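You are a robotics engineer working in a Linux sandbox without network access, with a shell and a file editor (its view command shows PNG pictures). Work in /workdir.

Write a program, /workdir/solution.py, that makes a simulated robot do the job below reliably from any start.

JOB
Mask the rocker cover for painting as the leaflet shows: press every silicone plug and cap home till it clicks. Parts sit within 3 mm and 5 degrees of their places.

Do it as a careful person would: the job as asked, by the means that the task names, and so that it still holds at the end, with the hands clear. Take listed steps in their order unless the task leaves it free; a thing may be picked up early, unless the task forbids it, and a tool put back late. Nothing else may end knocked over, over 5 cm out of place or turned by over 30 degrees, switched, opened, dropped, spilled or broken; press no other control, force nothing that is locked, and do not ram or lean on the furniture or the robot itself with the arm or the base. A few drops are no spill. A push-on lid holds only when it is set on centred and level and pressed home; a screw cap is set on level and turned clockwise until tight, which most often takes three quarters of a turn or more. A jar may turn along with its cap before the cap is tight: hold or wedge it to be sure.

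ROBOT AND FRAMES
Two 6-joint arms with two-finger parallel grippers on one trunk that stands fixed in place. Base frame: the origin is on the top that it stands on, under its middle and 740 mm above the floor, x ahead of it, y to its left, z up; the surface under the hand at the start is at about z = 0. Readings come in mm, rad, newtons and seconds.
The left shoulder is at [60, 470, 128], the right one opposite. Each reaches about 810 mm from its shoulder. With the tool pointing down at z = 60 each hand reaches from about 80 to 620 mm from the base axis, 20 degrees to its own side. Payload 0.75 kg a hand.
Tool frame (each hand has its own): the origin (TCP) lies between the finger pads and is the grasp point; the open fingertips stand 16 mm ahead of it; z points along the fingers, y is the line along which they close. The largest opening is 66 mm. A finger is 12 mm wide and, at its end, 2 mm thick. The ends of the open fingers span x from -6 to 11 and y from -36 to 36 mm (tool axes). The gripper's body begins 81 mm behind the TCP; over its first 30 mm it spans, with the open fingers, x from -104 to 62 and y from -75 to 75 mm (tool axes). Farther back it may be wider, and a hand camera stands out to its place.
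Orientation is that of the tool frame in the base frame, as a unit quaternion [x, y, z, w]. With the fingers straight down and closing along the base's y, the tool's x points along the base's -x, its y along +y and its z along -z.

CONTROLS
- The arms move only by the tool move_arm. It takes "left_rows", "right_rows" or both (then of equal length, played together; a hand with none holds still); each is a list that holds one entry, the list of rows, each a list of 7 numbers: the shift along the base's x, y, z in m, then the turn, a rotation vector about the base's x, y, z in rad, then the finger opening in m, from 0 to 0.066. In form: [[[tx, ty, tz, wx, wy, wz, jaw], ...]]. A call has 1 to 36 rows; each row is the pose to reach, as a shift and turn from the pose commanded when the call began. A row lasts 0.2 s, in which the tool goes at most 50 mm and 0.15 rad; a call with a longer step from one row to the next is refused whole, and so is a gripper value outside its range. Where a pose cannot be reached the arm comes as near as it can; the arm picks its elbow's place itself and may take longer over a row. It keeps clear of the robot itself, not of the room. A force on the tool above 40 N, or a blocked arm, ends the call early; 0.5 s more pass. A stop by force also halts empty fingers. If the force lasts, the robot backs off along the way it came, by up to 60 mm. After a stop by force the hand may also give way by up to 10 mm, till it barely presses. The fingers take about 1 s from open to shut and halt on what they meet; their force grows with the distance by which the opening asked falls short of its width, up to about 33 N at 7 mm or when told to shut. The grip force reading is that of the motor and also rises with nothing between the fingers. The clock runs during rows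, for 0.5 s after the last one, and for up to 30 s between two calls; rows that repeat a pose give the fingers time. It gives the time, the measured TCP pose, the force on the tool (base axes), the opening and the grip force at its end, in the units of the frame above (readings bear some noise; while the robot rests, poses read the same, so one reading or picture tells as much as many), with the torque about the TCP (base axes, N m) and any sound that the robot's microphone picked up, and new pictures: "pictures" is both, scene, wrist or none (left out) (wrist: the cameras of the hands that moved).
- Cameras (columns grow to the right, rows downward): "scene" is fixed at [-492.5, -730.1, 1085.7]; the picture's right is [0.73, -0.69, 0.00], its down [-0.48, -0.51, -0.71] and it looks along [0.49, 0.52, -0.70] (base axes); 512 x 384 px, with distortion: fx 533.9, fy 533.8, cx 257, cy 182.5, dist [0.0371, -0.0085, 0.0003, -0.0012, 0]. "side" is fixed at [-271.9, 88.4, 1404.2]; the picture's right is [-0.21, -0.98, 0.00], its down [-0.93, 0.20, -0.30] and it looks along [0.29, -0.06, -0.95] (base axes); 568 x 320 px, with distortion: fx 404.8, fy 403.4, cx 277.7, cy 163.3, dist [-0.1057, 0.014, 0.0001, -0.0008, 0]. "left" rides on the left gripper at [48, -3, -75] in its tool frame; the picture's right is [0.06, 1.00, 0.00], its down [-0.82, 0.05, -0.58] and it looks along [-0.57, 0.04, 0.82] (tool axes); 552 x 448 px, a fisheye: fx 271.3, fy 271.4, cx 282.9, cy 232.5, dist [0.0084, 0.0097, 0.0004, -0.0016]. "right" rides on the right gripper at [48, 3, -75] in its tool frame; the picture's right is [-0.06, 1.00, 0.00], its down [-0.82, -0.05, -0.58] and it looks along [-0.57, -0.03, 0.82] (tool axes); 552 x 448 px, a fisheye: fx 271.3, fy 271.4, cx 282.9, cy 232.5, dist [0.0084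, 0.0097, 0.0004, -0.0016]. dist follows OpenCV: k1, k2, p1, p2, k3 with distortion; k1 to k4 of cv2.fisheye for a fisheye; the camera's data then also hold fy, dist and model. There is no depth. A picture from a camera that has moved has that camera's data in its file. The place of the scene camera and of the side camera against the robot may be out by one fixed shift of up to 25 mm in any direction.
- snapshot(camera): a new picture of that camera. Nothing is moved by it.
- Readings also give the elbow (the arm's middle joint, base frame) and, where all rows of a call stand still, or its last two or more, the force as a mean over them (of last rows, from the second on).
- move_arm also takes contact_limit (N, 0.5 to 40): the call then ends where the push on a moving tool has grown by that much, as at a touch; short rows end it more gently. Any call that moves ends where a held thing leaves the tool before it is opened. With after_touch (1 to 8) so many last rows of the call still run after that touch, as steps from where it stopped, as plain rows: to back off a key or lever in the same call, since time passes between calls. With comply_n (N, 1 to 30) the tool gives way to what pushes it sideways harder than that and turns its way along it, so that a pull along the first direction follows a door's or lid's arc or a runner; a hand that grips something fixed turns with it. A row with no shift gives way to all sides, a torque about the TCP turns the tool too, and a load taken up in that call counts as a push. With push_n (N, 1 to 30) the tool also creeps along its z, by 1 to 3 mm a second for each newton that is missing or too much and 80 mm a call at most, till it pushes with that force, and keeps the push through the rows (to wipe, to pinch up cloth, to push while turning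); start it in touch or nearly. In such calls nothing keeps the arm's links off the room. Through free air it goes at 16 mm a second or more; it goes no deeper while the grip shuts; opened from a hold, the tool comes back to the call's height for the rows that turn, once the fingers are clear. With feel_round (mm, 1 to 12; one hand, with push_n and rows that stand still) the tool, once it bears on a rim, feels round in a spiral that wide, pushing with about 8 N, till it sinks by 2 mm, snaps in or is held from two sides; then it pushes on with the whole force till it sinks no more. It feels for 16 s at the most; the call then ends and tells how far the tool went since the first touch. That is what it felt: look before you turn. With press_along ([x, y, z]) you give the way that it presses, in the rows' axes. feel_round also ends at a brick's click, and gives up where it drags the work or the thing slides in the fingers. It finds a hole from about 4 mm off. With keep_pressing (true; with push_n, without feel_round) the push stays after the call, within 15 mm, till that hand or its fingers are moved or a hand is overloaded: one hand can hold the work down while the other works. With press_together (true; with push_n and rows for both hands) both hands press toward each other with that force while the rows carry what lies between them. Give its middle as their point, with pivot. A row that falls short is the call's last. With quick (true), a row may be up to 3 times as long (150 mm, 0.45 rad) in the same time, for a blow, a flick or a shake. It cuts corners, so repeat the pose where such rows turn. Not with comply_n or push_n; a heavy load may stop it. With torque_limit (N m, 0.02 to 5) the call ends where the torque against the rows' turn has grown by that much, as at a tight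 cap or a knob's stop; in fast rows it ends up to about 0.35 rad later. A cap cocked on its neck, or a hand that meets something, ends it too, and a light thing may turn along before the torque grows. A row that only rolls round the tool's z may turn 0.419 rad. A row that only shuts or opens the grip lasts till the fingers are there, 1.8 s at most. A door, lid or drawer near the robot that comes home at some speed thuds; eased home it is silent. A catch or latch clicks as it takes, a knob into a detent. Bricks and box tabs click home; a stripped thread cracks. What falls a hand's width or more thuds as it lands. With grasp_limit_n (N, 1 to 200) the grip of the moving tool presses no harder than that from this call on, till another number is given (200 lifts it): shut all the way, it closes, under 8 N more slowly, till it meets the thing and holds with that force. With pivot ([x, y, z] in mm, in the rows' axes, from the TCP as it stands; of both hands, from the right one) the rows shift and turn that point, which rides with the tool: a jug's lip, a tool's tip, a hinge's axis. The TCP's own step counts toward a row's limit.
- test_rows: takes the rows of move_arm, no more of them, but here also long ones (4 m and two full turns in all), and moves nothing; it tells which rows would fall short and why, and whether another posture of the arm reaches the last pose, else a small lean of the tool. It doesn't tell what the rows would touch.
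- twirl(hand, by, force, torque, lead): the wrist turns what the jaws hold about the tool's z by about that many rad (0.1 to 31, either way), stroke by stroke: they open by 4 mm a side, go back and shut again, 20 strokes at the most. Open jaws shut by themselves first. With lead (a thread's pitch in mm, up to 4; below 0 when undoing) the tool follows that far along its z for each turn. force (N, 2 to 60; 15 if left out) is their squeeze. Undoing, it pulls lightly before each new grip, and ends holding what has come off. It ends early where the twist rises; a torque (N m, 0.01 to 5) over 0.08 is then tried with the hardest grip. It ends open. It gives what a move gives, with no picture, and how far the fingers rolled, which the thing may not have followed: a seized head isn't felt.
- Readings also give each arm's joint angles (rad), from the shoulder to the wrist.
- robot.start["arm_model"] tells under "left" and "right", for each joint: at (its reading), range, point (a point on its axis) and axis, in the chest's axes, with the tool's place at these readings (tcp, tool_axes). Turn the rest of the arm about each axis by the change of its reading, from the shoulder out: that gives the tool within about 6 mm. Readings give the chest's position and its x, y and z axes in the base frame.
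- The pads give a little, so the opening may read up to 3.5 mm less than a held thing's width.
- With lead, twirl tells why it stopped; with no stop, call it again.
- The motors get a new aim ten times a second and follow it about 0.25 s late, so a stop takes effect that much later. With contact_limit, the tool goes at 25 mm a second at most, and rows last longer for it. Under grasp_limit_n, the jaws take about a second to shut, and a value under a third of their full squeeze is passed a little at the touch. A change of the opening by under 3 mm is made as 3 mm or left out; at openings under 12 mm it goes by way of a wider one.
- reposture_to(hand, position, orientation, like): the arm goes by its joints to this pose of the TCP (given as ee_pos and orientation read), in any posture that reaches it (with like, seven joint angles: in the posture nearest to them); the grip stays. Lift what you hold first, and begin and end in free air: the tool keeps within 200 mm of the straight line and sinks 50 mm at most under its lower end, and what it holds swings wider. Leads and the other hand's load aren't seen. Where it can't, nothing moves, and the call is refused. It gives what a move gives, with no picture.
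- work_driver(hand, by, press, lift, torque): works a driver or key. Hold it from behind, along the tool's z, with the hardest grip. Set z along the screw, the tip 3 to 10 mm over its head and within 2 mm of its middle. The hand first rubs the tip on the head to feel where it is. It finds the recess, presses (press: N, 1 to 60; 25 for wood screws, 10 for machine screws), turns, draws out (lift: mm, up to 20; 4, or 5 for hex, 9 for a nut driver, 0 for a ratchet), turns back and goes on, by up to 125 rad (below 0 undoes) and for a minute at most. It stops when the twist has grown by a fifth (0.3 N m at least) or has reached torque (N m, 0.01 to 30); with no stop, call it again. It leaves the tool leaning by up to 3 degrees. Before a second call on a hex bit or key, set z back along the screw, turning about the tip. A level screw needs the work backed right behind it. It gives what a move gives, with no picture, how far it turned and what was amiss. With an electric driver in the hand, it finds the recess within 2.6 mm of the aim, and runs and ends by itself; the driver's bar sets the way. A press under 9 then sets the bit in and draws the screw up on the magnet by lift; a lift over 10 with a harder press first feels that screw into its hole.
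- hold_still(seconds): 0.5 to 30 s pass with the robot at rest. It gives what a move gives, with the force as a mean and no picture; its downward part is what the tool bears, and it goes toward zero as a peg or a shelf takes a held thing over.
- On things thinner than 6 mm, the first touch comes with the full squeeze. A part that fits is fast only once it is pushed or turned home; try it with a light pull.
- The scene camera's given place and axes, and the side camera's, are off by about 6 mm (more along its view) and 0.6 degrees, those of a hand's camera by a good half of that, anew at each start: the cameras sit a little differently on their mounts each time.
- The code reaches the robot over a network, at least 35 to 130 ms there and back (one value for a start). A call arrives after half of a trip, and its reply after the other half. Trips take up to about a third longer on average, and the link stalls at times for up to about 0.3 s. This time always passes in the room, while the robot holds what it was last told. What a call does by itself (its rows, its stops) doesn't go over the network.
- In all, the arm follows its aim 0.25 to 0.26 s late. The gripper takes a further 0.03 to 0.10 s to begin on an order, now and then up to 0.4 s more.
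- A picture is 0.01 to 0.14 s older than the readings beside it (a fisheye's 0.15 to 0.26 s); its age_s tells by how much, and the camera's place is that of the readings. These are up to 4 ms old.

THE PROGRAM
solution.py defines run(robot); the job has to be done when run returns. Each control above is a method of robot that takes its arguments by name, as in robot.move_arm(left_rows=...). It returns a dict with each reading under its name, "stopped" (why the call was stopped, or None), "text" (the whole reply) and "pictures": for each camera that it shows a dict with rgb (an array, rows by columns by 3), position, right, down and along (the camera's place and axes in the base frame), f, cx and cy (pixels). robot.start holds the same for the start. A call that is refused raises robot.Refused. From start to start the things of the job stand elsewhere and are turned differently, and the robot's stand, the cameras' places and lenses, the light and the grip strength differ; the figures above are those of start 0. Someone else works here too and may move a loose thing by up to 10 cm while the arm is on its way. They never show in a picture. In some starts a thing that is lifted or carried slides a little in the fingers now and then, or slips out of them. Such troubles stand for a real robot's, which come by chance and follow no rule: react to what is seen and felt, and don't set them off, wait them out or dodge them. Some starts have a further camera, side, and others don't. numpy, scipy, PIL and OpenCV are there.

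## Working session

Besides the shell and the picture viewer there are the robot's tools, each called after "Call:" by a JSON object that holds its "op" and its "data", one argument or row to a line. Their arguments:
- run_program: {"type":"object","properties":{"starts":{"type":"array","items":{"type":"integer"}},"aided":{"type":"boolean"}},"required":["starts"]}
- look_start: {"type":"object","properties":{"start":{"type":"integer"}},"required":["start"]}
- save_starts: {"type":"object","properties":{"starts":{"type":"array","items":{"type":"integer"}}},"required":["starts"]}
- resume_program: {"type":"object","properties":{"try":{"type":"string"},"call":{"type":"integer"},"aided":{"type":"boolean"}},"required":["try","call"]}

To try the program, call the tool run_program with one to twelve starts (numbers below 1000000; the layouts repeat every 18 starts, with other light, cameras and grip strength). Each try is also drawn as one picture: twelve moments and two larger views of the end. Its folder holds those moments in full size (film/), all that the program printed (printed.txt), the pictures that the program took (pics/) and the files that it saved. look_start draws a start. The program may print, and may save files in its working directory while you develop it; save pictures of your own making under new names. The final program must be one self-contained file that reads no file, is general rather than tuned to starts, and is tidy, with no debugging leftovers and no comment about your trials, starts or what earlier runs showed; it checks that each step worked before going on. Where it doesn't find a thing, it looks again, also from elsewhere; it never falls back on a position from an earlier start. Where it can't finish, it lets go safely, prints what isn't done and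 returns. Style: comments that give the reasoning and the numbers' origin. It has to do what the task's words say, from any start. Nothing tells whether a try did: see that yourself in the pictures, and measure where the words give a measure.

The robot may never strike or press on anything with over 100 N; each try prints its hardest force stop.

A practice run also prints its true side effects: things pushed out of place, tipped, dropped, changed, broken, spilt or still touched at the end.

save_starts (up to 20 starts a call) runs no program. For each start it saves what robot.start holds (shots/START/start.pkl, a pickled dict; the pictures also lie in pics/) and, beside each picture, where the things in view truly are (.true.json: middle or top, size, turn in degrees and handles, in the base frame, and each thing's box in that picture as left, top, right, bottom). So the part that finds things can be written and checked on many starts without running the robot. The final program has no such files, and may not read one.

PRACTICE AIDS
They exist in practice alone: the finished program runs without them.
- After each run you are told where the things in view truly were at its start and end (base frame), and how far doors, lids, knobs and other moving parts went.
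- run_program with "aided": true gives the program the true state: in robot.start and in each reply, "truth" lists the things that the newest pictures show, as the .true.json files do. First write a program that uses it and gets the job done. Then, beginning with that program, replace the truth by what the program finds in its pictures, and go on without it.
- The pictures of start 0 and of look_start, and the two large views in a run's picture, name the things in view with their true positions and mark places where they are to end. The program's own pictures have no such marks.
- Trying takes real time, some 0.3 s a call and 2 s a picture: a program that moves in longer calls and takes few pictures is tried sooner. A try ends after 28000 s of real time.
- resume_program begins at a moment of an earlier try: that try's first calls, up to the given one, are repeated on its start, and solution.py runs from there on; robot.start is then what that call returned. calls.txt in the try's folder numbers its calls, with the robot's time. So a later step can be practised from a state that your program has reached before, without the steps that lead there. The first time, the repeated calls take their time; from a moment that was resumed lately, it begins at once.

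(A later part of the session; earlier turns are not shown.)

```bash
cd /workdir; wc -l src/*.py; cat src/a_base.py src/b_kin.py src/c_view.py src/d_cover.py
```

```text
   132 src/a_base.py
   150 src/b_kin.py
   202 src/c_view.py
   158 src/d_cover.py
   160 src/e_arm.py
   158 src/f_world.py
   108 src/g_things.py
   211 src/h_parts.py
    38 src/i_look.py
   148 src/j_grip.py
   274 src/k_job.py
   446 src/l_job.py
  2185 total
import itertools
from dataclasses import dataclass, replace
from functools import cached_property

import cv2
import numpy as np
from scipy.linalg import block_diag
from scipy.optimize import linear_sum_assignment
from scipy.spatial import cKDTree
from scipy.spatial.transform import Rotation

# ---------------------------------------------------------------------------
# The things of the job.  Lengths are in mm.  All places are given in the
# cover's frame: origin under its middle on the bench, x away from the robot,
# y to the left (toward the filler neck), z up.  The sizes were measured in
# calibrated close pictures.
# ---------------------------------------------------------------------------
UP = np.array([0.0, 0.0, 1.0])


@dataclass(frozen=True, eq=False)
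class Kind:
    """A sort of part, and the places on the cover that take it."""
    name: str
    cap: bool          # a cap goes over a pin, a plug into a bore
    length: float
    r_tip: float       # radius of the end that goes first
    r_top: float       # radius of the end that is pressed on
    chamfer: float     # of that top end
    hue: tuple         # range of its hue in degrees, and its least saturation
    tint: tuple        # weights of R, G, B that set its colour off from the bench
    r_fit: float       # radius of the bore or of the pin
    r_boss: float      # radius of the boss round the bore, or of the pad under the pin
    z_boss: float      # height of that boss or pad
    z_mouth: float     # height at which part and place meet: the bore's rim, the pin's end
    z_home: float      # height of the part's tip once it is home
    places: tuple


YELLOW = Kind("yellow filler plug", False, 31.6, 13.6, 18.5, 0.9, (41, 68, 0.47), (0.3, 0.8, -1.5),
              16.0, 20.5, 55.5, 55.5, 44.0, ((-44, 120),))
RED = Kind("red well plug", False, 31.6, 9.5, 14.4, 0.9, (-20, 12, 0.40), (1.0, -1.6, 0.2),
           12.0, 16.5, 55.3, 55.3, 44.0, ((0, 80), (0, 0), (0, -80)))
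BLUE = Kind("blue thread plug", False, 29.5, 3.5, 7.7, 1.2, (205, 240, 0.33), (-1.0, -0.3, 1.1),
            5.4, 10.0, 54.4, 54.4, 44.0, ((0, -132), (-48, -120), (-48, -40), (-48, 40)))
ORANGE = Kind("orange stub cap", True, 26.0, 9.1, 9.1, 2.3, (14, 40, 0.55), (1.2, -0.4, -1.6),
              5.55, 10.1, 46.4, 67.0, 47.0, ((48, -85), (48, -130)))
GREEN = Kind("green stud cap", True, 23.4, 5.9, 5.9, 1.8, (85, 155, 0.25), (-1.1, 1.5, -0.4),
             2.75, 7.1, 46.4, 64.0, 47.0, ((50, 122), (4, 134), (48, 45), (48, -35)))
KINDS = (YELLOW, RED, BLUE, ORANGE, GREEN)      # the order of the leaflet's steps 2 to 6
PLACES = [(kind, xy) for kind in KINDS for xy in kind.places]
FLANGE = np.array([86.0, 170.0, 4.5])           # half width, half length, height
DECK = np.array([73.0, 157.0, 46.0])            # the same of the cover's raised body


# ---------------------------------------------------------------------------
# Small geometry
# ---------------------------------------------------------------------------
def unit(v):
    return v / (np.linalg.norm(v, axis=-1, keepdims=True) + 1e-12)


def turn(rotvec):
    return Rotation.from_rotvec(rotvec).as_matrix()


def turn_between(R_to, R_from):
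    """Rotation vector, in the outer frame, that takes R_from to R_to."""
    return Rotation.from_matrix(R_to @ np.swapaxes(R_from, -1, -2)).as_rotvec()


def about(axis, angle):
    """Rotations by the given angles about the x (0), y (1) or z (2) axis."""
    c, s = np.cos(angle), np.sin(angle)
    i, j = (axis + 1) % 3, (axis + 2) % 3
    R = np.zeros(np.shape(angle) + (3, 3))
    R[..., axis, axis] = 1
    R[..., i, i] = R[..., j, j] = c
    R[..., j, i], R[..., i, j] = s, -s
    return R


def apply(R, v):
    return np.einsum("...ij,...j->...i", R, v)


def across(axis):
    """Two unit vectors square to the axis and to each other."""
    u = unit(np.cross(axis, np.eye(3)[np.argmin(np.abs(axis))]))
    return u, np.cross(axis, u)


def corners(low, high):
    return np.array(list(itertools.product(*zip(low, high))), float)


def circle(centre, radius, count=16):
    a = np.arange(count) * 2 * np.pi / count
    return np.asarray(centre, float) + radius * np.c_[np.cos(a), np.sin(a), 0 * a]


def placed(points, R, p):
    """Points given in a moving frame, for one pose of it or for each of many."""
    return points @ np.swapaxes(R, -1, -2) + p[..., None, :]


def hand_axes(heading, lean):
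    """Tool axes of a hand whose camera looks toward `heading`.  With no lean the
    fingers point straight down; a positive lean swings them toward the heading,
    which lowers the camera, and a negative one lowers the bracket opposite."""
    return about(2, heading) @ about(1, np.pi - lean)


def gauss_newton(residual, x, steps, delta=1e-4):
    """Least squares.  `residual` gives (values, their robust scales); a value
    beyond its scale counts ever less.  Returns x and its information matrix."""
    x = np.array(x, float)
    for _ in range(steps):
        r, scale = residual(x)
        jac = np.stack([(residual(x + e)[0] - r) / delta for e in np.eye(len(x)) * delta], 1)
        w = 1 / (1 + (r / scale) ** 2)
        info = jac.T @ (jac * w[:, None])
        x -= np.linalg.solve(info + 1e-9 * np.eye(len(x)), jac.T @ (w * r))
    return x, info


def with_prior(values, scale, prior):
    """Joins measured residuals and prior ones, which are never discounted."""
    return (np.r_[values, prior],
            np.r_[np.broadcast_to(scale, len(values)), np.full(len(prior), np.inf)])


# ---------------------------------------------------------------------------
# Kinematics and their calibration
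# ---------------------------------------------------------------------------
JOINTS = [0, 1, 3, 4, 5, 6]        # of the seven readings, the third is no joint
JOINT_AXES = (2, 1, 1, 2, 1, 2)    # with the arm straight up: z, y, y, z, y, z


class Linkage:
    """One arm as its motors read it, in the robot's base frame.  The angles are
    signed so that both arms have the same formulas."""

    def __init__(self, model, chest):
        R, t, axes, points = np.eye(3), np.array(chest, float), [], []
        for j in JOINTS:                                   # unwind the model to all zeros
            axis, point = unit(np.array(model["axis"][j])), np.array(model["point"][j])
            axes.append(R @ axis)
            points.append(R @ point + t)
            back = turn(-model["at"][j] * axis)
            t, R = t + R @ (point - back @ point), R @ back
        self.sign = np.sign([a[k] for a, k in zip(axes, JOINT_AXES)])
        self.limits = np.sort(np.array(model["range"])[JOINTS] * self.sign[:, None], 1)
        self.shoulder = points[1]
        self.upper = (points[2] - points[1]) * [1, 0, 1]
        self.fore = points[4][2] - points[2][2]
        self.hand = (R @ model["tcp"] + t)[2] - points[4][2]

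    def chain(self, th):
        """Tool axes, TCP, and each joint's axis and a point on it."""
        R, axes, frames = np.eye(3), [], []
        for j, k in enumerate(JOINT_AXES):
            R = R @ about(k, th[..., j])
            axes.append(R[..., k])
            frames.append(R)
        shoulder = np.broadcast_to(self.shoulder, axes[0].shape)
        elbow = shoulder + frames[1] @ self.upper
        wrist = elbow + frames[2][..., 2] * self.fore
        points = [shoulder, shoulder, elbow, wrist, wrist, wrist]
        return R, wrist + R[..., 2] * self.hand, np.stack(axes, -2), np.stack(points, -2)

    def pose(self, th):
        return self.chain(th)[:2]

    def jacobian(self, th, point=(0, 0, 0)):
        """Shift (mm) of a point of the tool, and the tool's turn, per radian of each joint."""
        R, p, axes, points = self.chain(th)
        return np.r_[np.cross(axes, p + R @ np.array(point, float) - points).T, axes.T]

    def angles(self, R, p):
        """Joint angles for a pose, elbow up and wrist bent down; NaN beyond reach."""
        w = p - R[..., 2] * self.hand - self.shoulder
        upper, crank = np.linalg.norm(self.upper), np.arctan2(self.upper[0], self.upper[2])
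        out = np.hypot(w[..., 0], w[..., 1])
        cos = (out ** 2 + w[..., 2] ** 2 - upper ** 2 - self.fore ** 2) / (2 * upper * self.fore)
        bend = np.arccos(np.where(np.abs(cos) < 1, cos, np.nan))
        th0 = np.arctan2(w[..., 1], w[..., 0])
        th1 = (np.arctan2(out, w[..., 2]) - crank
               - np.arctan2(self.fore * np.sin(bend), upper + self.fore * np.cos(bend)))
        th2 = bend + crank
        W = np.swapaxes(about(2, th0) @ about(1, th1 + th2), -1, -2) @ R
        return np.stack([th0, th1, th2, np.arctan2(W[..., 1, 2], W[..., 0, 2]),
                         np.arccos(np.clip(W[..., 2, 2], -1, 1)),
                         np.arctan2(W[..., 2, 1], -W[..., 2, 0])], -1)

    def weight_torque(self, th):
        """Torque of the arm's own weight at each joint, N m, from rough link masses."""
        R, p, axes, points = self.chain(th)
        shoulder, elbow, wrist = points[..., 1, :], points[..., 2, :], points[..., 4, :]
        masses = ((0.8, 0.25 * shoulder + 0.75 * elbow, 2), (1.1, 0.5 * (elbow + wrist), 3),
                  (1.0, p + R @ np.array([-15.0, 0, -120]), 6))
        torque = np.zeros(th.shape)
        for kg, centre, joints in masses:
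            moment = np.cross(centre[..., None, :] - points, -9.81e-3 * kg * UP)
            torque[..., :joints] += (moment * axes).sum(-1)[..., :joints]
        return torque


class Calibration:
    """Where the tool truly is, in the cover's frame, for given joint readings.

    The readings are degrees off, but in an orderly way: each joint has a zero
    error and bends under weight, and the arm's foot stands somewhere relative to
    the cover.  Every picture that shows the cover refines these numbers."""

    # Prior spreads: zero errors (rad), bending (rad per N m), the foot's turn (rad)
    # and shift (mm), and what the fingers' outline leaves open of the camera's mount.
    SPREAD = np.r_[[0.05] * 6, 1e-6, 0.002, 0.004, 0.015, 0.015, 1e-6,
                   0.008, 0.008, 0.2, 200, 200, 4, [0.003] * 3, [0.3] * 3]
    # What this model cannot explain in one picture (play in the gears): rad, mm.
    SLACK = np.r_[[0.003] * 3, [0.6] * 3]

    def __init__(self, linkage):
        self.linkage = linkage
        self.x = np.zeros(len(self.SPREAD))
        self.mount = None          # the camera's axes and place in the tool frame
        self.sightings = []

    def tool(self, th, x=None):
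        x = (self.x if x is None else x) * self.SPREAD
        R, p = self.linkage.pose(th + x[:6] + x[6:12] * self.linkage.weight_torque(th))
        foot = turn(x[12:15])
        return foot @ R, (p - self.linkage.shoulder) @ foot.T + self.linkage.shoulder + x[15:18]

    def shoulder(self):
        return self.linkage.shoulder + (self.x * self.SPREAD)[15:18]

    def elbow(self, th):
        return self.linkage.chain(th)[3][..., 2, :] - self.linkage.shoulder + self.shoulder()

    def elbow_side(self, th):
        """The y of the elbow housing's left rear corner.  Seen from above, the housing is
        94 mm wide and begins 15 mm behind the upper arm's end."""
        x = self.x * self.SPREAD
        heading, out = th[..., 0] + x[0] + x[14], self.linkage.upper[2] * np.sin(th[..., 1] + x[1]) - 15
        return self.shoulder()[1] + out * np.sin(heading) + 47 * np.cos(heading)

    def camera_in_tool(self, x=None):
        x = (self.x if x is None else x) * self.SPREAD
        return turn(x[18:21]) @ self.mount[0], self.mount[1] + x[21:24]

    def camera(self, th, x=None):
        (R, p), (Rm, pm) = self.tool(th, x), self.camera_in_tool(x)
        return R @ Rm, p + R @ pm

    def angles(self, R, p):
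        """The joint readings at which the tool is truly at this pose."""
        x = self.x * self.SPREAD
        foot, shoulder = turn(x[12:15]), self.linkage.shoulder
        th = self.linkage.angles(foot.T @ R, (p - x[15:18] - shoulder) @ foot + shoulder) - x[:6]
        return th - x[6:12] * self.linkage.weight_torque(th)

    def stand_with(self, other):
        """Both arms stand on one base, so the other's foot is a first guess at this one's."""
        self.x[12:18] = other.x[12:18]
        arm_to_arm = self.linkage.shoulder - other.linkage.shoulder
        self.x[15:18] += (turn((other.x * self.SPREAD)[12:15]) @ arm_to_arm - arm_to_arm) / self.SPREAD[15:18]

    def add(self, th, R, p, covariance):
        whiten = np.linalg.cholesky(np.linalg.inv(covariance + np.diag(self.SLACK ** 2))).T
        self.sightings.append((th, R, p, whiten))
        th, R, p, whiten = map(np.array, zip(*self.sightings))

        def residual(x):
            Rc, pc = self.camera(th, x)
            return with_prior(apply(whiten, np.c_[turn_between(Rc, R), pc - p]).ravel(), 4.0, x)

        if len(self.sightings) == 1:       # the first one tells where the cover is at all
            self.x[15:17] += (p[0] - self.camera(th[0])[1])[:2] / self.SPREAD[15:17]
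        self.x = gauss_newton(residual, self.x, 8 if len(th) < 8 else 2)[0]


# ---------------------------------------------------------------------------
# Pictures of the hand cameras
# ---------------------------------------------------------------------------
# One finger in the tool frame, with y counted outward from its tip's inner face.
# The three sharp edges of its outline, each with the dark side on its right:
FINGER_EDGES = np.array([[[16.9, 21.9, -28.5], [8.4, 3.4, 13.9]],
                         [[5.0, 0.0, 17.5], [-1.2, -0.1, 17.2]],
                         [[-3.5, 0.4, 13.4], [-23.3, 5.9, -40.7]]])
# Its two convex pieces, the wedge and the knuckle behind it:
FINGER_PIECES = (np.array([[7.4, 0, 17.6], [-3.3, 0, 17.3], [7.7, 1.9, 17.5], [18, 24.2, -33.6],
                           [16, 6.8, -35], [-27, 6.9, -51], [-27, 8, -57], [10, 30, -57]]),
                 np.array([[16, 6.8, -35], [18, 24.2, -33.6], [24, 6.6, -42], [27, 7, -50],
                           [27, 24, -44], [28, 24, -54], [18, 8, -66], [18, 26, -66],
                           [-20, 7, -56], [-20, 7, -72]]))
GREY, WARM = (1 / 3, 1 / 3, 1 / 3), (1.0, 1.0, -2.0)
CALIBRATED = np.diag(np.repeat([0.004, 0.9], 3) ** 2)      # covariance (rad, mm) of a pose got from the joints


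def both_fingers(points, jaw):
    shifted = points + np.multiply.outer(jaw, [[0, 0.5, 0]])
    return shifted, shifted * [1, -1, 1]


class View:
    """A fisheye picture with the pose (R, p) from which it was taken."""

    def __init__(self, picture, th, jaw, gains=1.0):
        self.rgb, self.gains = picture["rgb"], gains
        self.covariance = CALIBRATED
        self.contours = {}
        self.focal = np.array([picture["f"], picture["fy"]])
        self.centre = np.array([picture["cx"], picture["cy"]])
< truncated lines 329-373 >
        """Covariance of where this view puts a point, from the doubt about its own pose."""
        jac = np.c_[np.cross(np.eye(3), point - self.p).T, np.eye(3)]
        return jac @ self.covariance @ jac.T + 0.1 ** 2 * np.eye(3)

    def project(self, points, R=None, p=None):
        c = (points - (self.p if p is None else p)) @ (self.R if R is None else R)
        r = np.hypot(c[..., 0], c[..., 1]) + 1e-9
        angle = np.arctan2(r, c[..., 2])
        bent = angle * np.polyval(self.dist, angle ** 2)
        return self.centre + self.focal * c[..., :2] * (bent / r)[..., None]

    def rays(self, pixels):
        xy = (pixels - self.centre) / self.focal
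        bent = np.linalg.norm(xy, axis=-1) + 1e-9
        angle = bent
        for _ in range(5):
            angle = bent / np.polyval(self.dist, angle ** 2)
        c = np.concatenate([xy * (np.sin(angle) / bent)[..., None], np.cos(angle)[..., None]], -1)
        return c @ self.R.T

    def on_plane(self, pixels, z):
        rays = self.rays(pixels)
        return self.p + rays * ((z - self.p[2]) / np.minimum(rays[..., 2], -1e-3))[..., None]

    def sample(self, image, pixels, outside=0):
        at = pixels.astype(np.float32)
        flat = at.ndim == 2
        at = at[:, None] if flat else at
        how = cv2.INTER_NEAREST if image.dtype == np.uint8 else cv2.INTER_CUBIC
        values = cv2.remap(image, at[..., 0], at[..., 1], how, borderValue=outside)
        return values[:, 0] if flat else values

    def shows(self, points):
        return self.sample(self.hidden, self.project(points), 1) == 0

    def paint(self, mask, points, R=None, p=None):
        """Fills the outline of a convex body; its edges are cut up, as the lens bends them."""
        a, b = np.triu_indices(len(points), 1)
        t = np.linspace(0, 1, 5)[:, None, None]
        pixels = self.project((points[a] * t + points[b] * (1 - t)).reshape(-1, 3), R, p)
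        cv2.fillConvexPoly(mask, cv2.convexHull(np.round(pixels).astype(np.int32)), 1)

    def hide_fingers(self, mount):
        rows, cols = np.indices(self.hidden.shape)
        mask = (np.hypot(cols - self.centre[0], rows - self.centre[1]) > 295).astype(np.uint8)
        for piece in FINGER_PIECES:
            for finger in both_fingers(piece, self.jaw):
                self.paint(mask, finger, *mount)
        self.hidden = cv2.dilate(mask, np.ones((3, 3), np.uint8))

    def hide_hand(self, R, p, jaw):
        """Leaves out the other hand, which is in this pose, except for a finger behind what it holds."""
        side = unit(self.p - p) @ R[:, 1]
        bodies = [finger for piece in FINGER_PIECES for finger, sign in zip(both_fingers(piece, jaw), (1, -1))
                  if sign * side > -0.2]
        for body in bodies + [corners(*box) for box in HAND_BOXES]:
            self.paint(self.hidden, placed(body, R, p))

    def edge_normals(self, points, outward, along, R=None, p=None):
        """Pixels of points on edges, and unit normals that point to the edges' outer side."""
        pixels = self.project(points, R, p)
        t = self.project(points + 0.01 * along, R, p) - pixels
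        normals = unit(np.c_[-t[:, 1], t[:, 0]])
        side = ((self.project(points + 0.01 * outward, R, p) - pixels) * normals).sum(1)
        return pixels, normals * np.where(side < 0, -1, 1)[:, None]

    def find_edges(self, pixels, normals, tints, reach):
        """Along each normal, where the tinted picture falls most steeply (to a
        fraction of a pixel), and by how much per pixel: zero if hidden or absent."""
        s = np.arange(-reach - 1, reach + 1.01, 0.5)
        line = pixels[:, None] + normals[:, None] * s[:, None]
        profile = (self.sample(self.smooth, line) * np.asarray(tints)[..., None, :]).sum(-1)
        fall = profile[:, :-2] - profile[:, 2:]
        k = (fall[:, 1:-1] * (1 - 0.3 * (s[2:-2] / reach) ** 2)).argmax(1) + 1
        i = np.arange(len(k))
        a, b, c = fall[i, k - 1], fall[i, k], fall[i, k + 1]
        offset = s[k + 1] + 0.5 * np.clip((a - c) / (2 * (a - 2 * b + c) - 1e-6), -1, 1)
        covered = self.sample(self.hidden, line, 1) * (np.abs(s - offset[:, None]) <= 1.5)
        seen = ~covered.any(1) & (b >= 0.97 * np.maximum(a, c))
        return pixels + normals * offset[:, None], np.where(seen, np.maximum(b, 0), 0)

    def best_shift(self, pixels, normals, tints, reach):
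        """The common shift of all these edges that fits the picture best."""
        steps = np.arange(-reach, reach + 0.1, 1.5)
        shifts = np.stack(np.meshgrid(steps, steps), -1).reshape(-1, 2)
        at = pixels[:, None] + shifts
        fall = self.sample(self.smooth, at - normals[:, None]) - self.sample(self.smooth, at + normals[:, None])
        fall = (fall * np.asarray(tints)[..., None, :]).sum(-1) * (1 - self.sample(self.hidden, at, 1))
        score = np.tanh(fall / 25).sum(0) * (1 - 0.15 * (shifts ** 2).sum(1) / reach ** 2)
        return shifts[score.argmax()]


def white_balance(view):
    """Gains that give the bench, which fills the top of this picture, its usual colour and brightness."""
    pixels = view.rgb[20:150][view.hidden[20:150] == 0] + 1.0
    brightness = pixels.sum(1, keepdims=True)
    return np.array([0.383, 0.341, 0.276]) / np.median(pixels / brightness, 0) * 450 / np.median(brightness)


def fit_mount(views, R, p):
    """The camera's true pose in the tool frame, from the outline of the fingers,
    starting at the stated pose, which is some 3 mm and 0.3 degrees off."""
    t = np.linspace(0, 1, 12)[:, None, None]
    points = (FINGER_EDGES[:, 0] * t + FINGER_EDGES[:, 1] * (1 - t)).reshape(-1, 3)
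    along = np.tile(FINGER_EDGES[:, 1] - FINGER_EDGES[:, 0], (12, 1))
    outward = np.tile([[1.0, 0.5, 0.5], [0, -1, 1], [-1, -1, 0]], (12, 1))
    along, outward = (np.r_[v, v * [1, -1, 1]] for v in (along, outward))
    spread = np.r_[[0.004] * 3, [3.0] * 3]
    x = np.zeros(6)
    for reach in (26, 16, 8, 4, 2):
        found = []
        for view in views:
            edge = np.concatenate(both_fingers(points, view.jaw))
            pixels, normals = view.edge_normals(edge, outward, along, turn(x[:3]) @ R, p + x[3:])
            target, strength = view.find_edges(pixels, normals, -np.array(GREY), reach)
            found.append((view, edge, target, normals * (strength > 10)[:, None]))

        def residual(x):
            off = [((v.project(e, turn(x[:3]) @ R, p + x[3:]) - t) * n).sum(1) for v, e, t, n in found]
            return with_prior(np.concatenate(off), 0.25 * reach, x / spread)

        x = gauss_newton(residual, x, 3, 1e-5)[0]
    return turn(x[:3]) @ R, p + x[3:]


# ---------------------------------------------------------------------------
# Finding the cover, and so the camera's own true pose
# ---------------------------------------------------------------------------
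def dark_bores(view):
    """Outlines of dark ellipses that have a bright, colourless rim."""
    grey = view.smooth.mean(2)
    found = []
    for level in range(30, 200, 10):
        contours = cv2.findContours((grey < level).astype(np.uint8), cv2.RETR_LIST, cv2.CHAIN_APPROX_NONE)[0]
        for contour in contours:
            if not 12 <= len(contour) < 400 or cv2.contourArea(contour, True) > 0:
                continue
            centre, (a, b), _ = cv2.fitEllipse(contour)
            if not (a > 0.3 * b and abs(cv2.contourArea(contour) / (np.pi * a * b / 4 + 1e-6) - 1) < 0.08):
                continue
            outline = contour[:, 0].astype(float)
            out = unit(outline - centre)
            rim = view.sample(view.smooth, outline + out * max(2, 0.08 * b))
            contrast = np.percentile(rim.mean(1), 20) / (view.sample(grey, outline - 1.5 * out).mean() + 5)
            if contrast > 1.3 and rim[:, 0].mean() < 1.3 * rim[:, 2].mean():
                found.append((contrast, np.array(centre), outline + 0.5 * out))
    kept = []
    for _, centre, outline in sorted(found, key=lambda f: -f[0]):
        if all(np.linalg.norm(centre - c) > len(o) / 12 + 3 for c, o in kept):
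            kept.append((centre, outline))
    return [outline for _, outline in kept]


def search_cover(view):
    """Matches the pattern of the open bores, wherever the cover lies.  Only the
    view's height and tilt must be roughly right.  Sets its pose; says if it could."""
    bores = [(kind, xy) for kind, xy in PLACES if not kind.cap]
    model = np.array([complex(*xy) for _, xy in bores])
    centres, radii = [], []
    for outline in dark_bores(view):
        if view.rays(outline)[:, 2].max() < -0.25:
            flat = view.on_plane(outline, 55.0)
            centres.append((flat.max(0) + flat.min(0)) / 2)
            radii.append(np.linalg.norm(flat - centres[-1], axis=1).mean())
    if len(centres) < 5:
        return False
    centres = np.array(centres)
    seen = centres[:, 0] + 1j * centres[:, 1]
    alike = np.abs(np.log(np.array(radii)[:, None] / [kind.r_fit for kind, _ in bores])) < 0.4
    best, pairs = 0, []
    for (i, a), (j, b) in itertools.combinations(np.argwhere(alike), 2):
        if i == j or a == b:
            continue
        similarity = (seen[i] - seen[j]) / (model[a] - model[b])
        if abs(np.log(abs(similarity))) < 0.25:
            miss = np.abs(seen[:, None] - seen[i] - similarity * (model - model[a])) + 1e3 * ~alike
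            score = np.maximum(0, 1 - miss.min(0) / 18).sum()
            if score > best:
                best, angle = score, np.angle(similarity)
                pairs = [(miss[:, m].argmin(), m) for m in range(len(model)) if miss[:, m].min() < 18]
    if len(pairs) < 5:
        return False
    i, m = np.array(pairs).T
    points = np.c_[model[m].real, model[m].imag, np.full(len(m), 55.0)]
    pixels = view.project(centres[i])
    R = about(2, -angle) @ view.R
    p = about(2, -angle) @ (view.p - centres[i].mean(0)) + points.mean(0)

    def residual(x):
        off = view.project(points, turn(x[:3]) @ R, p + x[3:]) - pixels
        return with_prior(off.ravel(), 2.0, x / np.r_[[0.1] * 3, [30] * 3])

    x = gauss_newton(residual, np.zeros(6), 10, 1e-5)[0]
    if (np.abs(residual(x)[0][:-6]).reshape(-1, 2).max(1) < 1.5).sum() < 5:
        return False
    view.R, view.p = turn(x[:3]) @ R, p + x[3:]
    return True


def cover_edges(eye, filled):
    """Points on the cover's edges that can be seen from `eye`, each with its outward
    and along directions and the tint that falls across it.  `filled` holds the
    places that have a part on them."""
    edges, posts = [], []

    def add(points, outward, along, tint):
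        edges.append(np.broadcast_arrays(points, outward, along, np.array(tint, float)))

    def ring(centre, radius, count, tint):
        a = np.arange(count) * 2 * np.pi / count
        out = np.c_[np.cos(a), np.sin(a), 0 * a]
        add(centre + radius * out, out, np.cross(UP, out), tint)

    for kind, xy in PLACES:
        foot = np.r_[xy, 0.0]
        count = int(np.clip(300 * kind.r_boss / np.linalg.norm(eye - foot - kind.z_boss * UP), 12, 36))
        ring(foot + kind.z_boss * UP, kind.r_boss, count, GREY)
        posts.append((*xy, kind.r_boss - 0.5, kind.z_boss - 0.5))
        if (kind, xy) in filled:
            posts.append((*xy, kind.r_top + 1.5, kind.z_home + kind.length + 4))
        elif not kind.cap:
            ring(foot + kind.z_boss * UP, kind.r_fit, count, -np.array(GREY))
        else:
            toward = (eye - foot) * [1, 1, 0]
            facing = np.arctan2(toward[1], toward[0])
            graze = np.arccos(min(1, kind.r_fit / np.linalg.norm(toward)))
            heights = np.linspace(kind.z_boss + 4, kind.z_mouth - 3, 4)[:, None]
            for a in (facing - graze, facing + graze):
                out = np.array([np.cos(a), np.sin(a), 0])
                add(foot + kind.r_fit * out + heights * UP, out, UP, WARM)
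            posts.append((*xy, kind.r_fit - 0.5, kind.z_mouth))
    for axis, side in itertools.product((0, 1), (-1, 1)):
        out, along = side * np.eye(3)[axis], np.eye(3)[1 - axis]
        if eye @ out > DECK[axis]:                      # else the body may hide the flange
            t = np.linspace(-1, 1, 12)[:, None] * (FLANGE[1 - axis] - 25)
            z = FLANGE[2] if eye @ out < FLANGE[axis] else 0.0
            add(out * FLANGE[axis] + t * along + z * UP, out, along, -0.6 * np.array(WARM))
    points, outward, along, tints = (np.concatenate(e) for e in zip(*edges))

    posts, sight = np.array(posts), eye - points
    offset = posts[None, :, :2] - points[:, None, :2]
    t = (offset * sight[:, None, :2]).sum(-1) / ((sight[:, :2] ** 2).sum(-1)[:, None] + 1e-9)
    t_top = (posts[:, 3] - points[:, 2:]) / np.maximum(sight[:, 2:], 1e-6)
    gap = np.linalg.norm(offset - np.clip(t, 0, np.clip(t_top, 0, 1))[..., None] * sight[:, None, :2], axis=-1)
    seen = ~((gap < posts[:, 2]) & (t_top > 0)).any(1)
    seen &= (unit(sight)[:, 2] > 0.2) | (along[:, 2] > 0.5)      # no rims seen edge on
    return points[seen], outward[seen], along[seen], tints[seen]


def track_cover(view, cover, filled, spread=(0.012, 2.5), least=0.5):
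    """Corrects the view's pose by the cover's edges.  `spread` tells how far off
    (rad, mm) it may be.  Returns the covariance of what the edges alone tell, or
    None, leaving the pose as it was, if under the `least` share of them fit."""
    points, outward, along, tints = cover_edges((view.p - cover.p) @ cover.R, filled)
    points, outward, along = placed(points, cover.R, cover.p), outward @ cover.R.T, along @ cover.R.T
    pixels, normals = view.edge_normals(points, outward, along)
    use = (view.sample(view.hidden + view.colours, pixels, 1) == 0) if len(points) else []
    if np.sum(use) < 25:
        return None
    points, outward, along, tints = points[use], outward[use], along[use], tints[use]
    shift = view.best_shift(pixels[use], normals[use], tints, 12)
    R, p, x = view.R, view.p, np.zeros(6)
    spread = np.repeat(spread, 3)
    noise = 0.6                          # pixels; neighbouring points err together, so more than seen
    for search in (4, 3, 2, 2):
        pixels, normals = view.edge_normals(points, outward, along, turn(x[:3]) @ R, p + x[3:])
        target, strength = view.find_edges(pixels + shift, normals, tints, search)
        weight = np.where(strength > 4, np.minimum(1, strength / 12), 0) / noise
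        shift = 0

        def residual(x):
            off = ((view.project(points, turn(x[:3]) @ R, p + x[3:]) - target) * normals).sum(1)
            return with_prior(off * weight, 0.25 * search / noise, x / spread)

        x, info = gauss_newton(residual, x, 3, 1e-5)
    fitting = (weight > 0) & (np.abs(residual(x)[0][:-6]) < 0.7 * weight)
    view.cover_fit = (int(fitting.sum()), len(points))
    if fitting.sum() < max(20, least * len(points)):
        return None
    view.R, view.p, view.covariance = turn(x[:3]) @ R, p + x[3:], np.linalg.inv(info)
    return np.linalg.inv(info - np.diag(0.99 / spread ** 2))
```

```bash
cd /workdir; cat src/e_arm.py src/f_world.py
```

```text
# ---------------------------------------------------------------------------
# Moving an arm
# ---------------------------------------------------------------------------
# How hard each joint pulls toward its aim, N m per rad, measured by pressing on the bench.
STIFFNESS = np.array([115.0, 170.0, 350.0, 25.0, 57.0, 10.0])
JAW_OPEN = 66.0
# Limits of the squeeze in N.  The full one flattens a hollow cap so that its pin won't go in.
GENTLE_GRIP, FULL_GRIP = 6, 200
PAD = np.array([2.0, 0.0, 13.0])       # the point between the pads' ends at which parts are held
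FINGERTIP = np.array([6.0, 0.0, 17.5])     # the lowest edge of the shut fingers when they lean a little


class Arm:
    """Moves one arm along paths of joint readings.  Every move leads each joint by
    its friction and ends by taking that lead back, so that the arm stops where it
    should, doesn't creep, and needs no record of what it was told before."""

    def __init__(self, robot, side):
        self.robot, self.side = robot, side
        self.linkage = Linkage(robot.start["arm_model"][side], robot.start["chest position"])
        self.calibration = Calibration(self.linkage)
        self.clicked = False       # whether a part has been heard to snap home
        self.jaw_aim = JAW_OPEN
        self.wall_y = np.inf       # where the room's side wall is, if this arm can reach it
        self.gains = 1.0           # its camera's white balance
        self.setbacks = []         # postures in which something went wrong
        self.read(robot.start)

    def read(self, reply):
        self.reply = reply
        self.th = np.array(reply[f"{self.side}_joint angles"])[JOINTS] * self.linkage.sign
        self.jaw = reply[f"{self.side}_grip_width"]
        self.clicked |= "snap" in reply["text"]
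        if f"{self.side} upper arm leant" in reply["text"]:
            self.wall_y -= 5

    def holding(self):
        return self.jaw_aim == 0 and self.jaw > 4 and "left the tool" not in (self.reply.get("stopped") or "")

    def pose(self):
        return self.calibration.tool(self.th)

    def band(self, th):
        """How far (rad) friction keeps each joint behind its aim, whichever way it turns.
        Measured by swinging the joints to and fro; the shoulder's grows with the weight it bears."""
        return np.hypot([1.2, 10.5, 4.5, 2.3, 2.7, 0.8], [0, 1.7, 0, 0, 0, 0] * self.linkage.weight_torque(th)) / 1000

    def strides(self, path):
        """The length of each step in mm, a turn counting as 300 mm a radian."""
        R, p = self.linkage.pose(path)
        return np.maximum(np.linalg.norm(np.diff(p, axis=0), axis=1), 300 * np.linalg.norm(turn_between(R[1:], R[:-1]), axis=1))

    def cut_up(self, path, step):
        """Points along the path, at most `step` apart."""
        fine = np.concatenate([np.linspace(a, b, 12, endpoint=False) for a, b in zip(path, path[1:])] + [path[-1:]])
        way = np.r_[0, np.cumsum(self.strides(fine) + 1e-6)]
        at = np.linspace(0, way[-1], int(way[-1] / step) + 2)
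        return np.stack([np.interp(at, way, joint) for joint in fine.T], 1)

    def rows(self, aims, origin):
        (R0, p0), (R, p) = self.linkage.pose(origin), self.linkage.pose(np.array(aims))
        rows = np.c_[(p - p0) / 1000, turn_between(R, R0), np.full(len(p), self.jaw_aim / 1000)]
        return {f"{self.side}_rows": [rows.tolist()]}

    def can_reach(self, path):
        return "every row is in reach" in self.robot.test_rows(**self.rows(path, self.th))["text"]

    def play(self, aims, origin=None, picture=False, **options):
        """Sends joint aims as rows, 20 to a call so that no call turns by over 180 degrees."""
        origin = self.th if origin is None else origin
        aims = np.vstack([origin, aims])
        long = np.flatnonzero(self.strides(aims) > 40)       # a row may go 50 mm and 0.15 rad
        aims = np.insert(aims, long + 1, (aims[long] + aims[long + 1]) / 2, 0)[1:]
        for k in range(0, len(aims), 20):
            chunk = aims[k:k + 20]
            if picture and k + 20 >= len(aims):
                options["pictures"] = "wrist"
            try:
                self.read(self.robot.move_arm(**self.rows(chunk, origin), **options))
            except self.robot.Refused as refusal:
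                raise Trouble(f"a move was refused: {refusal}")
            if self.reply["stopped"] or "out of reach" in self.reply["text"]:
                return False
            origin = chunk[-1]
        return True

    def move(self, path, step=30.0, hold=2, picture=False):
        path = self.cut_up(np.vstack([self.th, path]), step)
        aims = path[1:] + self.band(path[1:]) * np.clip(np.diff(path, axis=0) * len(path) / 1.5e-3, -1, 1)
        if not self.play([*aims, *[aims[-1]] * hold, path[-1]], picture=picture):
            if "left the tool" not in (self.reply["stopped"] or ""):
                self.setbacks.append(path[-1])
            raise Trouble(f"the {self.side} arm was held up: {self.reply['stopped'] or 'out of reach'}")

    def line(self, R, p):
        """Postures along the straight way to a pose."""
        R0, p0 = self.pose()
        t = np.linspace(0, 1, int(np.linalg.norm(p - p0) / 10) + 2)[1:, None]
        path = self.calibration.angles(turn(t * turn_between(R, R0)) @ R0, p0 + t * (p - p0))
        if not np.isfinite(path).all():
            raise Trouble(f"the {self.side} arm cannot reach")
        return path

    def miss(self, R, p, point=PAD):
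        """How far a point of the tool is from where it would be in that pose."""
        R0, p0 = self.pose()
        return p + R @ point - p0 - R0 @ point

    def reach(self, R, p, point=PAD, tolerance=0.8, step=8.0):
        """Goes straight to a pose and corrects the miss, which is about a millimetre a move.
        A small sideways miss is taken out by the wrist, which has the least friction.
        Returns False if something under the hand keeps it from getting there."""
        self.move(self.line(R, p), step)
        short = 0
        for _ in range(4):
            miss = self.miss(R, p, point)
            LOG_MISS(self, R, p, point)
            short = short + 1 if miss[2] < -3 else 0
            if short == 2:
                return False
            if np.linalg.norm(miss[:2]) > 2 or abs(miss[2]) > 2 * tolerance + 0.5:
                self.move(self.line(R, p))
            elif np.linalg.norm(miss[:2]) > tolerance:
                jac = self.linkage.jacobian(self.th, point)[:, 3:]
                swing = np.linalg.lstsq(np.r_[jac[:2], 30 * jac[3:]], np.r_[miss[:2], 0, 0, 0], rcond=None)[0]
                self.move([self.th + np.r_[0, 0, 0, swing]])
            else:
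                break
        return True

    def grip(self, opening, force=FULL_GRIP):
        self.jaw_aim = min(opening, JAW_OPEN)
        self.play([self.th] * 2, grasp_limit_n=force)

    def press(self, R, p, point, pushes):
        """Goes down to this pose and pushes till a click is heard.  Returns False if the fingers slid on past it.
        Each push is a force (N, on top of what friction lets pass) and a shift sideways (x, y).
        The joints are springs, so each is led by the torque that a straight push asks of it;
        aiming the tool lower instead would skew the push and drag the cover.  Under the push
        a part tends to keel over, so each mm of sideways miss is met with 1.5 N more."""
        path = self.cut_up(np.vstack([self.th, self.line(R, p)]), 2.5)
        aims = path[1:] + self.band(path[1:]) * np.clip((path[-1] - path[0]) / 1.5e-3, -1, 1)
        to_world = self.pose()[0] @ self.linkage.pose(self.th)[0].T
        give = to_world @ self.linkage.jacobian(path[-1], point)[:3] / 1000 / STIFFNESS
        going, aim, aside = self.play(aims), aims[-1], np.zeros(2)
        goal = p
        LOG_PRESS(self, 0, R, p, point)
        for force, *shift in pushes:
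            miss = self.miss(R, goal, point)
            if self.clicked or not going or miss[2] > 3:
                break
            aside, goal = np.clip(aside + 1.5 * miss[:2], -8, 8), p + [*shift, 0]
            lead = aims[-1] - path[-1] + np.r_[aside, -force] @ give
            ramp = np.linspace(aim, self.calibration.angles(R, goal) + lead, 4)[[1, 2, 3, 3]]
            going, aim = self.play(ramp, aim), ramp[-1]
            LOG_PRESS(self, fm([force, *shift, *aside]), R, p, point)
        borne = going and self.miss(R, p, point)[2] < 3
        if going:
            self.play(np.linspace(aim, self.th, 5)[1:], aim)
        return borne
# ---------------------------------------------------------------------------
# Room to move.  The cover and the boards slide at a few newtons, too little for
# a force stop, so every motion is checked against a map beforehand.
# ---------------------------------------------------------------------------
# The hand behind the fingers as boxes in the tool frame, from side pictures and from
# the data sheet: camera (two), finger rail, bracket opposite the camera (two), wrist.
HAND_BOXES = (((20, -13, -98), (53, 13, -72)), ((20, -13, -98), (63, 13, -82)),
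              ((-16, -76, -104), (16, 76, -75)),
              ((-106, -24, -140), (-20, 24, -97)), ((-85, -22, -97), (-60, 22, -87)),
              ((-35, -28, -225), (25, 28, -104)))
# A finger's cross-sections: z, then from x to x and from y to y (outward from its tip).
FINGER_SECTIONS = np.array([[17.5, -3.5, 7.5, 0, 2.2], [-35, -22, 18, 5, 25],
                            [-48, -27, 28, 6.5, 27], [-75, -22, 20, 6.5, 30]])
ARM_RADIUS = 30.0


def box_surface(low, high, spacing):
    axes = [np.linspace(a, b, int(np.ceil((b - a) / spacing)) + 1) for a, b in zip(low, high)]
    grid = np.stack(np.meshgrid(*axes), -1).reshape(-1, 3)
    return grid[((grid == low) | (grid == high)).any(1)]


def finger_surface():
    """Points on one finger, dense at its tip, where the obstacles are small."""
    points = []
    for z in (17.5, 15, 12, 8, 3, -3, -10, -18, -26, -35, -48, -62):
        x0, x1, y0, y1 = (np.interp(-z, -FINGER_SECTIONS[:, 0], c) for c in FINGER_SECTIONS.T[1:])
        ring = box_surface((x0, y0, z), (x1, y1, z), 2.8 + 0.15 * (17.5 - z))
        points.append(ring[np.isin(ring[:, 0], (x0, x1)) | np.isin(ring[:, 1], (y0, y1))])
    return np.concatenate(points)


HAND_POINTS = np.concatenate([box_surface(low, high, 15) for low, high in HAND_BOXES])
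FINGER_POINTS = finger_surface()


class Terrain:
    """The height of whatever stands on the bench, on a grid of 1 mm.  What is clear
    on such a map is also clear all the way up, so the hands come and go from above."""
    CORNER, CELLS = np.array([-480, -700]), np.array([1000, 1400])

    def __init__(self, solids):
        height = np.zeros(self.CELLS[::-1], np.float32)
        for points in sorted(solids, key=lambda s: s[:, 2].max()):
            outline = cv2.convexHull(np.round(points[:, :2] - self.CORNER).astype(np.int32))
            cv2.fillConvexPoly(height, outline, float(points[:, 2].max()))
        self.maps = {0: height}

    def height(self, points, margin=0):
        """The greatest height within `margin` mm of each point."""
        if margin not in self.maps:
            radius = min(margin, 4)
            disc = cv2.getStructuringElement(cv2.MORPH_ELLIPSE, (2 * radius + 1,) * 2)
            self.maps[margin] = cv2.dilate(self.maps[0], disc, iterations=margin // radius)
        cells = np.clip((points[..., :2] - self.CORNER + 0.5).astype(int), 0, self.CELLS - 1)
        return self.maps[margin][cells[..., 1], cells[..., 0]]

    def gap(self, points, margin):
        return (points[..., 2] - self.height(points, margin)).min(-1)

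    def finger_gap(self, R, p, jaw, margin):
        return self.gap(placed(np.concatenate(both_fingers(FINGER_POINTS, jaw), -2), R, p), margin)

    def hand_gap(self, R, p):
        return self.gap(placed(HAND_POINTS, R, p), 12)

    def forearm_gap(self, arm, th):
        R, p = arm.calibration.tool(th)
        wrist, t = p - R[..., 2] * arm.linkage.hand, np.linspace(0, 1, 8)[:, None]
        return self.gap(arm.calibration.elbow(th)[..., None, :] * t + wrist[..., None, :] * (1 - t), 44) - ARM_RADIUS

    def travel_gap(self, arm, th):
        """Room under the whole arm beyond what a quick move needs: it strays by up
        to 15 mm, and a held part stands out up to 30 mm from the fingertips."""
        R, p = arm.calibration.tool(th)
        hand = np.concatenate([HAND_POINTS[::4], *both_fingers(FINGER_POINTS[::8], JAW_OPEN)])
        tips = placed(np.array([[x, y, 16.0] for x in (-8, 12) for y in (-25, 0, 25)]), R, p)
        return np.minimum.reduce([self.gap(placed(hand, R, p), 28) - 15, self.gap(tips, 28) - 45,
                                  self.forearm_gap(arm, th) - 15, own_gap(arm, th, hand) - 3])


def own_gap(arm, th, points):
    """Room between points of the hand and the arm's own foot and upper arm, as the robot reckons
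    it when it cuts a move short.  test_rows shows that it takes the foot for a drum of radius 121 mm
    and height 86 mm, with flats 107 mm to either side, and keeps 75 mm from the upper arm's axis."""
    points = placed(points, *arm.linkage.pose(th)) - arm.linkage.shoulder
    x, y, z = np.moveaxis(points, -1, 0)
    drum = np.maximum.reduce([np.hypot(x, y) - 121, np.abs(y) - 107, z + arm.linkage.shoulder[2] - 86])
    upper = (about(2, th[..., 0]) @ about(1, th[..., 1]))[..., None, :, 2]
    along = np.maximum(0, (points * upper).sum(-1, keepdims=True))
    return np.minimum(drum, np.linalg.norm(points - along * upper, axis=-1) - 75).min(-1)


def arm_solids(arm, th):
    """The hand and the links of an arm that is in the other's way."""
    R, p = arm.calibration.tool(th)
    fingers = np.concatenate(both_fingers(FINGER_POINTS, JAW_OPEN))
    solids = [placed(points, R, p) for points in [fingers] + [corners(*box) for box in HAND_BOXES]]
    joints = (p - R[:, 2] * arm.linkage.hand, arm.calibration.elbow(th), arm.calibration.shoulder())
    for a, b in zip(joints, joints[1:]):
        solids.append(np.r_[circle(a, ARM_RADIUS), circle(b, ARM_RADIUS)] + ARM_RADIUS * UP)
    return solids


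def strain(arm, th):
    """How awkward postures are: 0 for easy ones, infinite for those that won't do.
    Near a straight wrist or elbow, small errors of the aim swing the joints widely.
    The robot keeps its first joint within 1.34 rad of straight ahead on the inner side.
    An arm that folds up leans back, and its elbow must keep 25 mm from the side wall,
    on which a switch or a clipboard hangs at that height."""
    limits = arm.linkage.limits
    room = np.minimum(th - limits[:, 0], limits[:, 1] - th).min(-1) - 0.08
    wrist, elbow = th[..., 4] - 0.22, th[..., 2] - 0.5
    inward = 4 * (1.315 + np.sign(arm.linkage.shoulder[1]) * th[..., 0])
    wall = (arm.wall_y - 25 - arm.calibration.elbow_side(th)) / 25
    margins = (room, wrist, elbow, inward, wall)
    with np.errstate(invalid="ignore"):
        cost = sum(np.maximum(0, 1 - margin / 0.35) ** 2 for margin in margins)
        cost = cost + sum(2.5 * np.exp(-((th - setback) ** 2).sum(-1) / 0.35 ** 2) for setback in arm.setbacks)
        return np.where(np.minimum.reduce(margins) > 0, cost, np.inf)


def way_up(arm, terrain, R, p):
    """Joint angles from this pose up to where the arm may travel, or None.  Close by the
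    arm's foot, straight up would fold it too far; there the way slants outward after 20 mm."""
    heights = np.arange(0, 200, 10.0)[:, None]
    outward = np.maximum(0, heights - 20) * unit((p - arm.calibration.shoulder()) * [1, 1, 0])
    for slope in (0, 0.4, 0.8, 1.2):
        way = p + heights * UP + slope * outward
        th = arm.calibration.angles(R, way)
        good = np.isfinite(strain(arm, th))
        good[0] = True
        if slope:
            good[3:] &= np.minimum(terrain.finger_gap(R, way, 45.0, 8), terrain.hand_gap(R, way))[3:] > 3
        th = th[np.logical_and.accumulate(good)]
        free = np.flatnonzero(terrain.travel_gap(arm, th) > 2) if np.isfinite(th).all() else []
        if len(free):
            return th[:free[0] + 1]
    return None


def route(arm, terrain, start, goal):
    """A clear path between two postures, straight in the joints or by way of a third."""
    t = np.linspace(0, 1, 20)[1:-1, None]
    least = min(0, terrain.travel_gap(arm, np.array([start, goal])).min() - 3)
    random = np.random.default_rng(0)
    for spread in (0, 0.1, 0.2, 0.3, 0.5, 0.5, 0.7):
        noise = random.normal(0, spread, (60 if spread else 1, 6)) * [1, 1, 1, 0.7, 1, 1.5]
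        vias = (start + goal) / 2 + noise - [0, spread, 0, 0, 0, 0]      # leaning back lifts the hand
        vias = vias[np.isfinite(strain(arm, vias))][:, None]
        if len(vias):
            paths = np.concatenate([start + t * (vias - start), vias, vias + t * (goal - vias)], 1)
            paths = paths[np.isfinite(strain(arm, paths[:, 3 + int(12 * spread):])).all(1)]     # it may begin strained
            clear = paths[terrain.travel_gap(arm, paths).min(1) >= least]
            if len(clear):
                length = np.linalg.norm(np.diff(arm.linkage.pose(clear)[1], axis=1), axis=-1).sum(1)
                return np.array([clear[length.argmin(), len(t)], goal])
    return None
```

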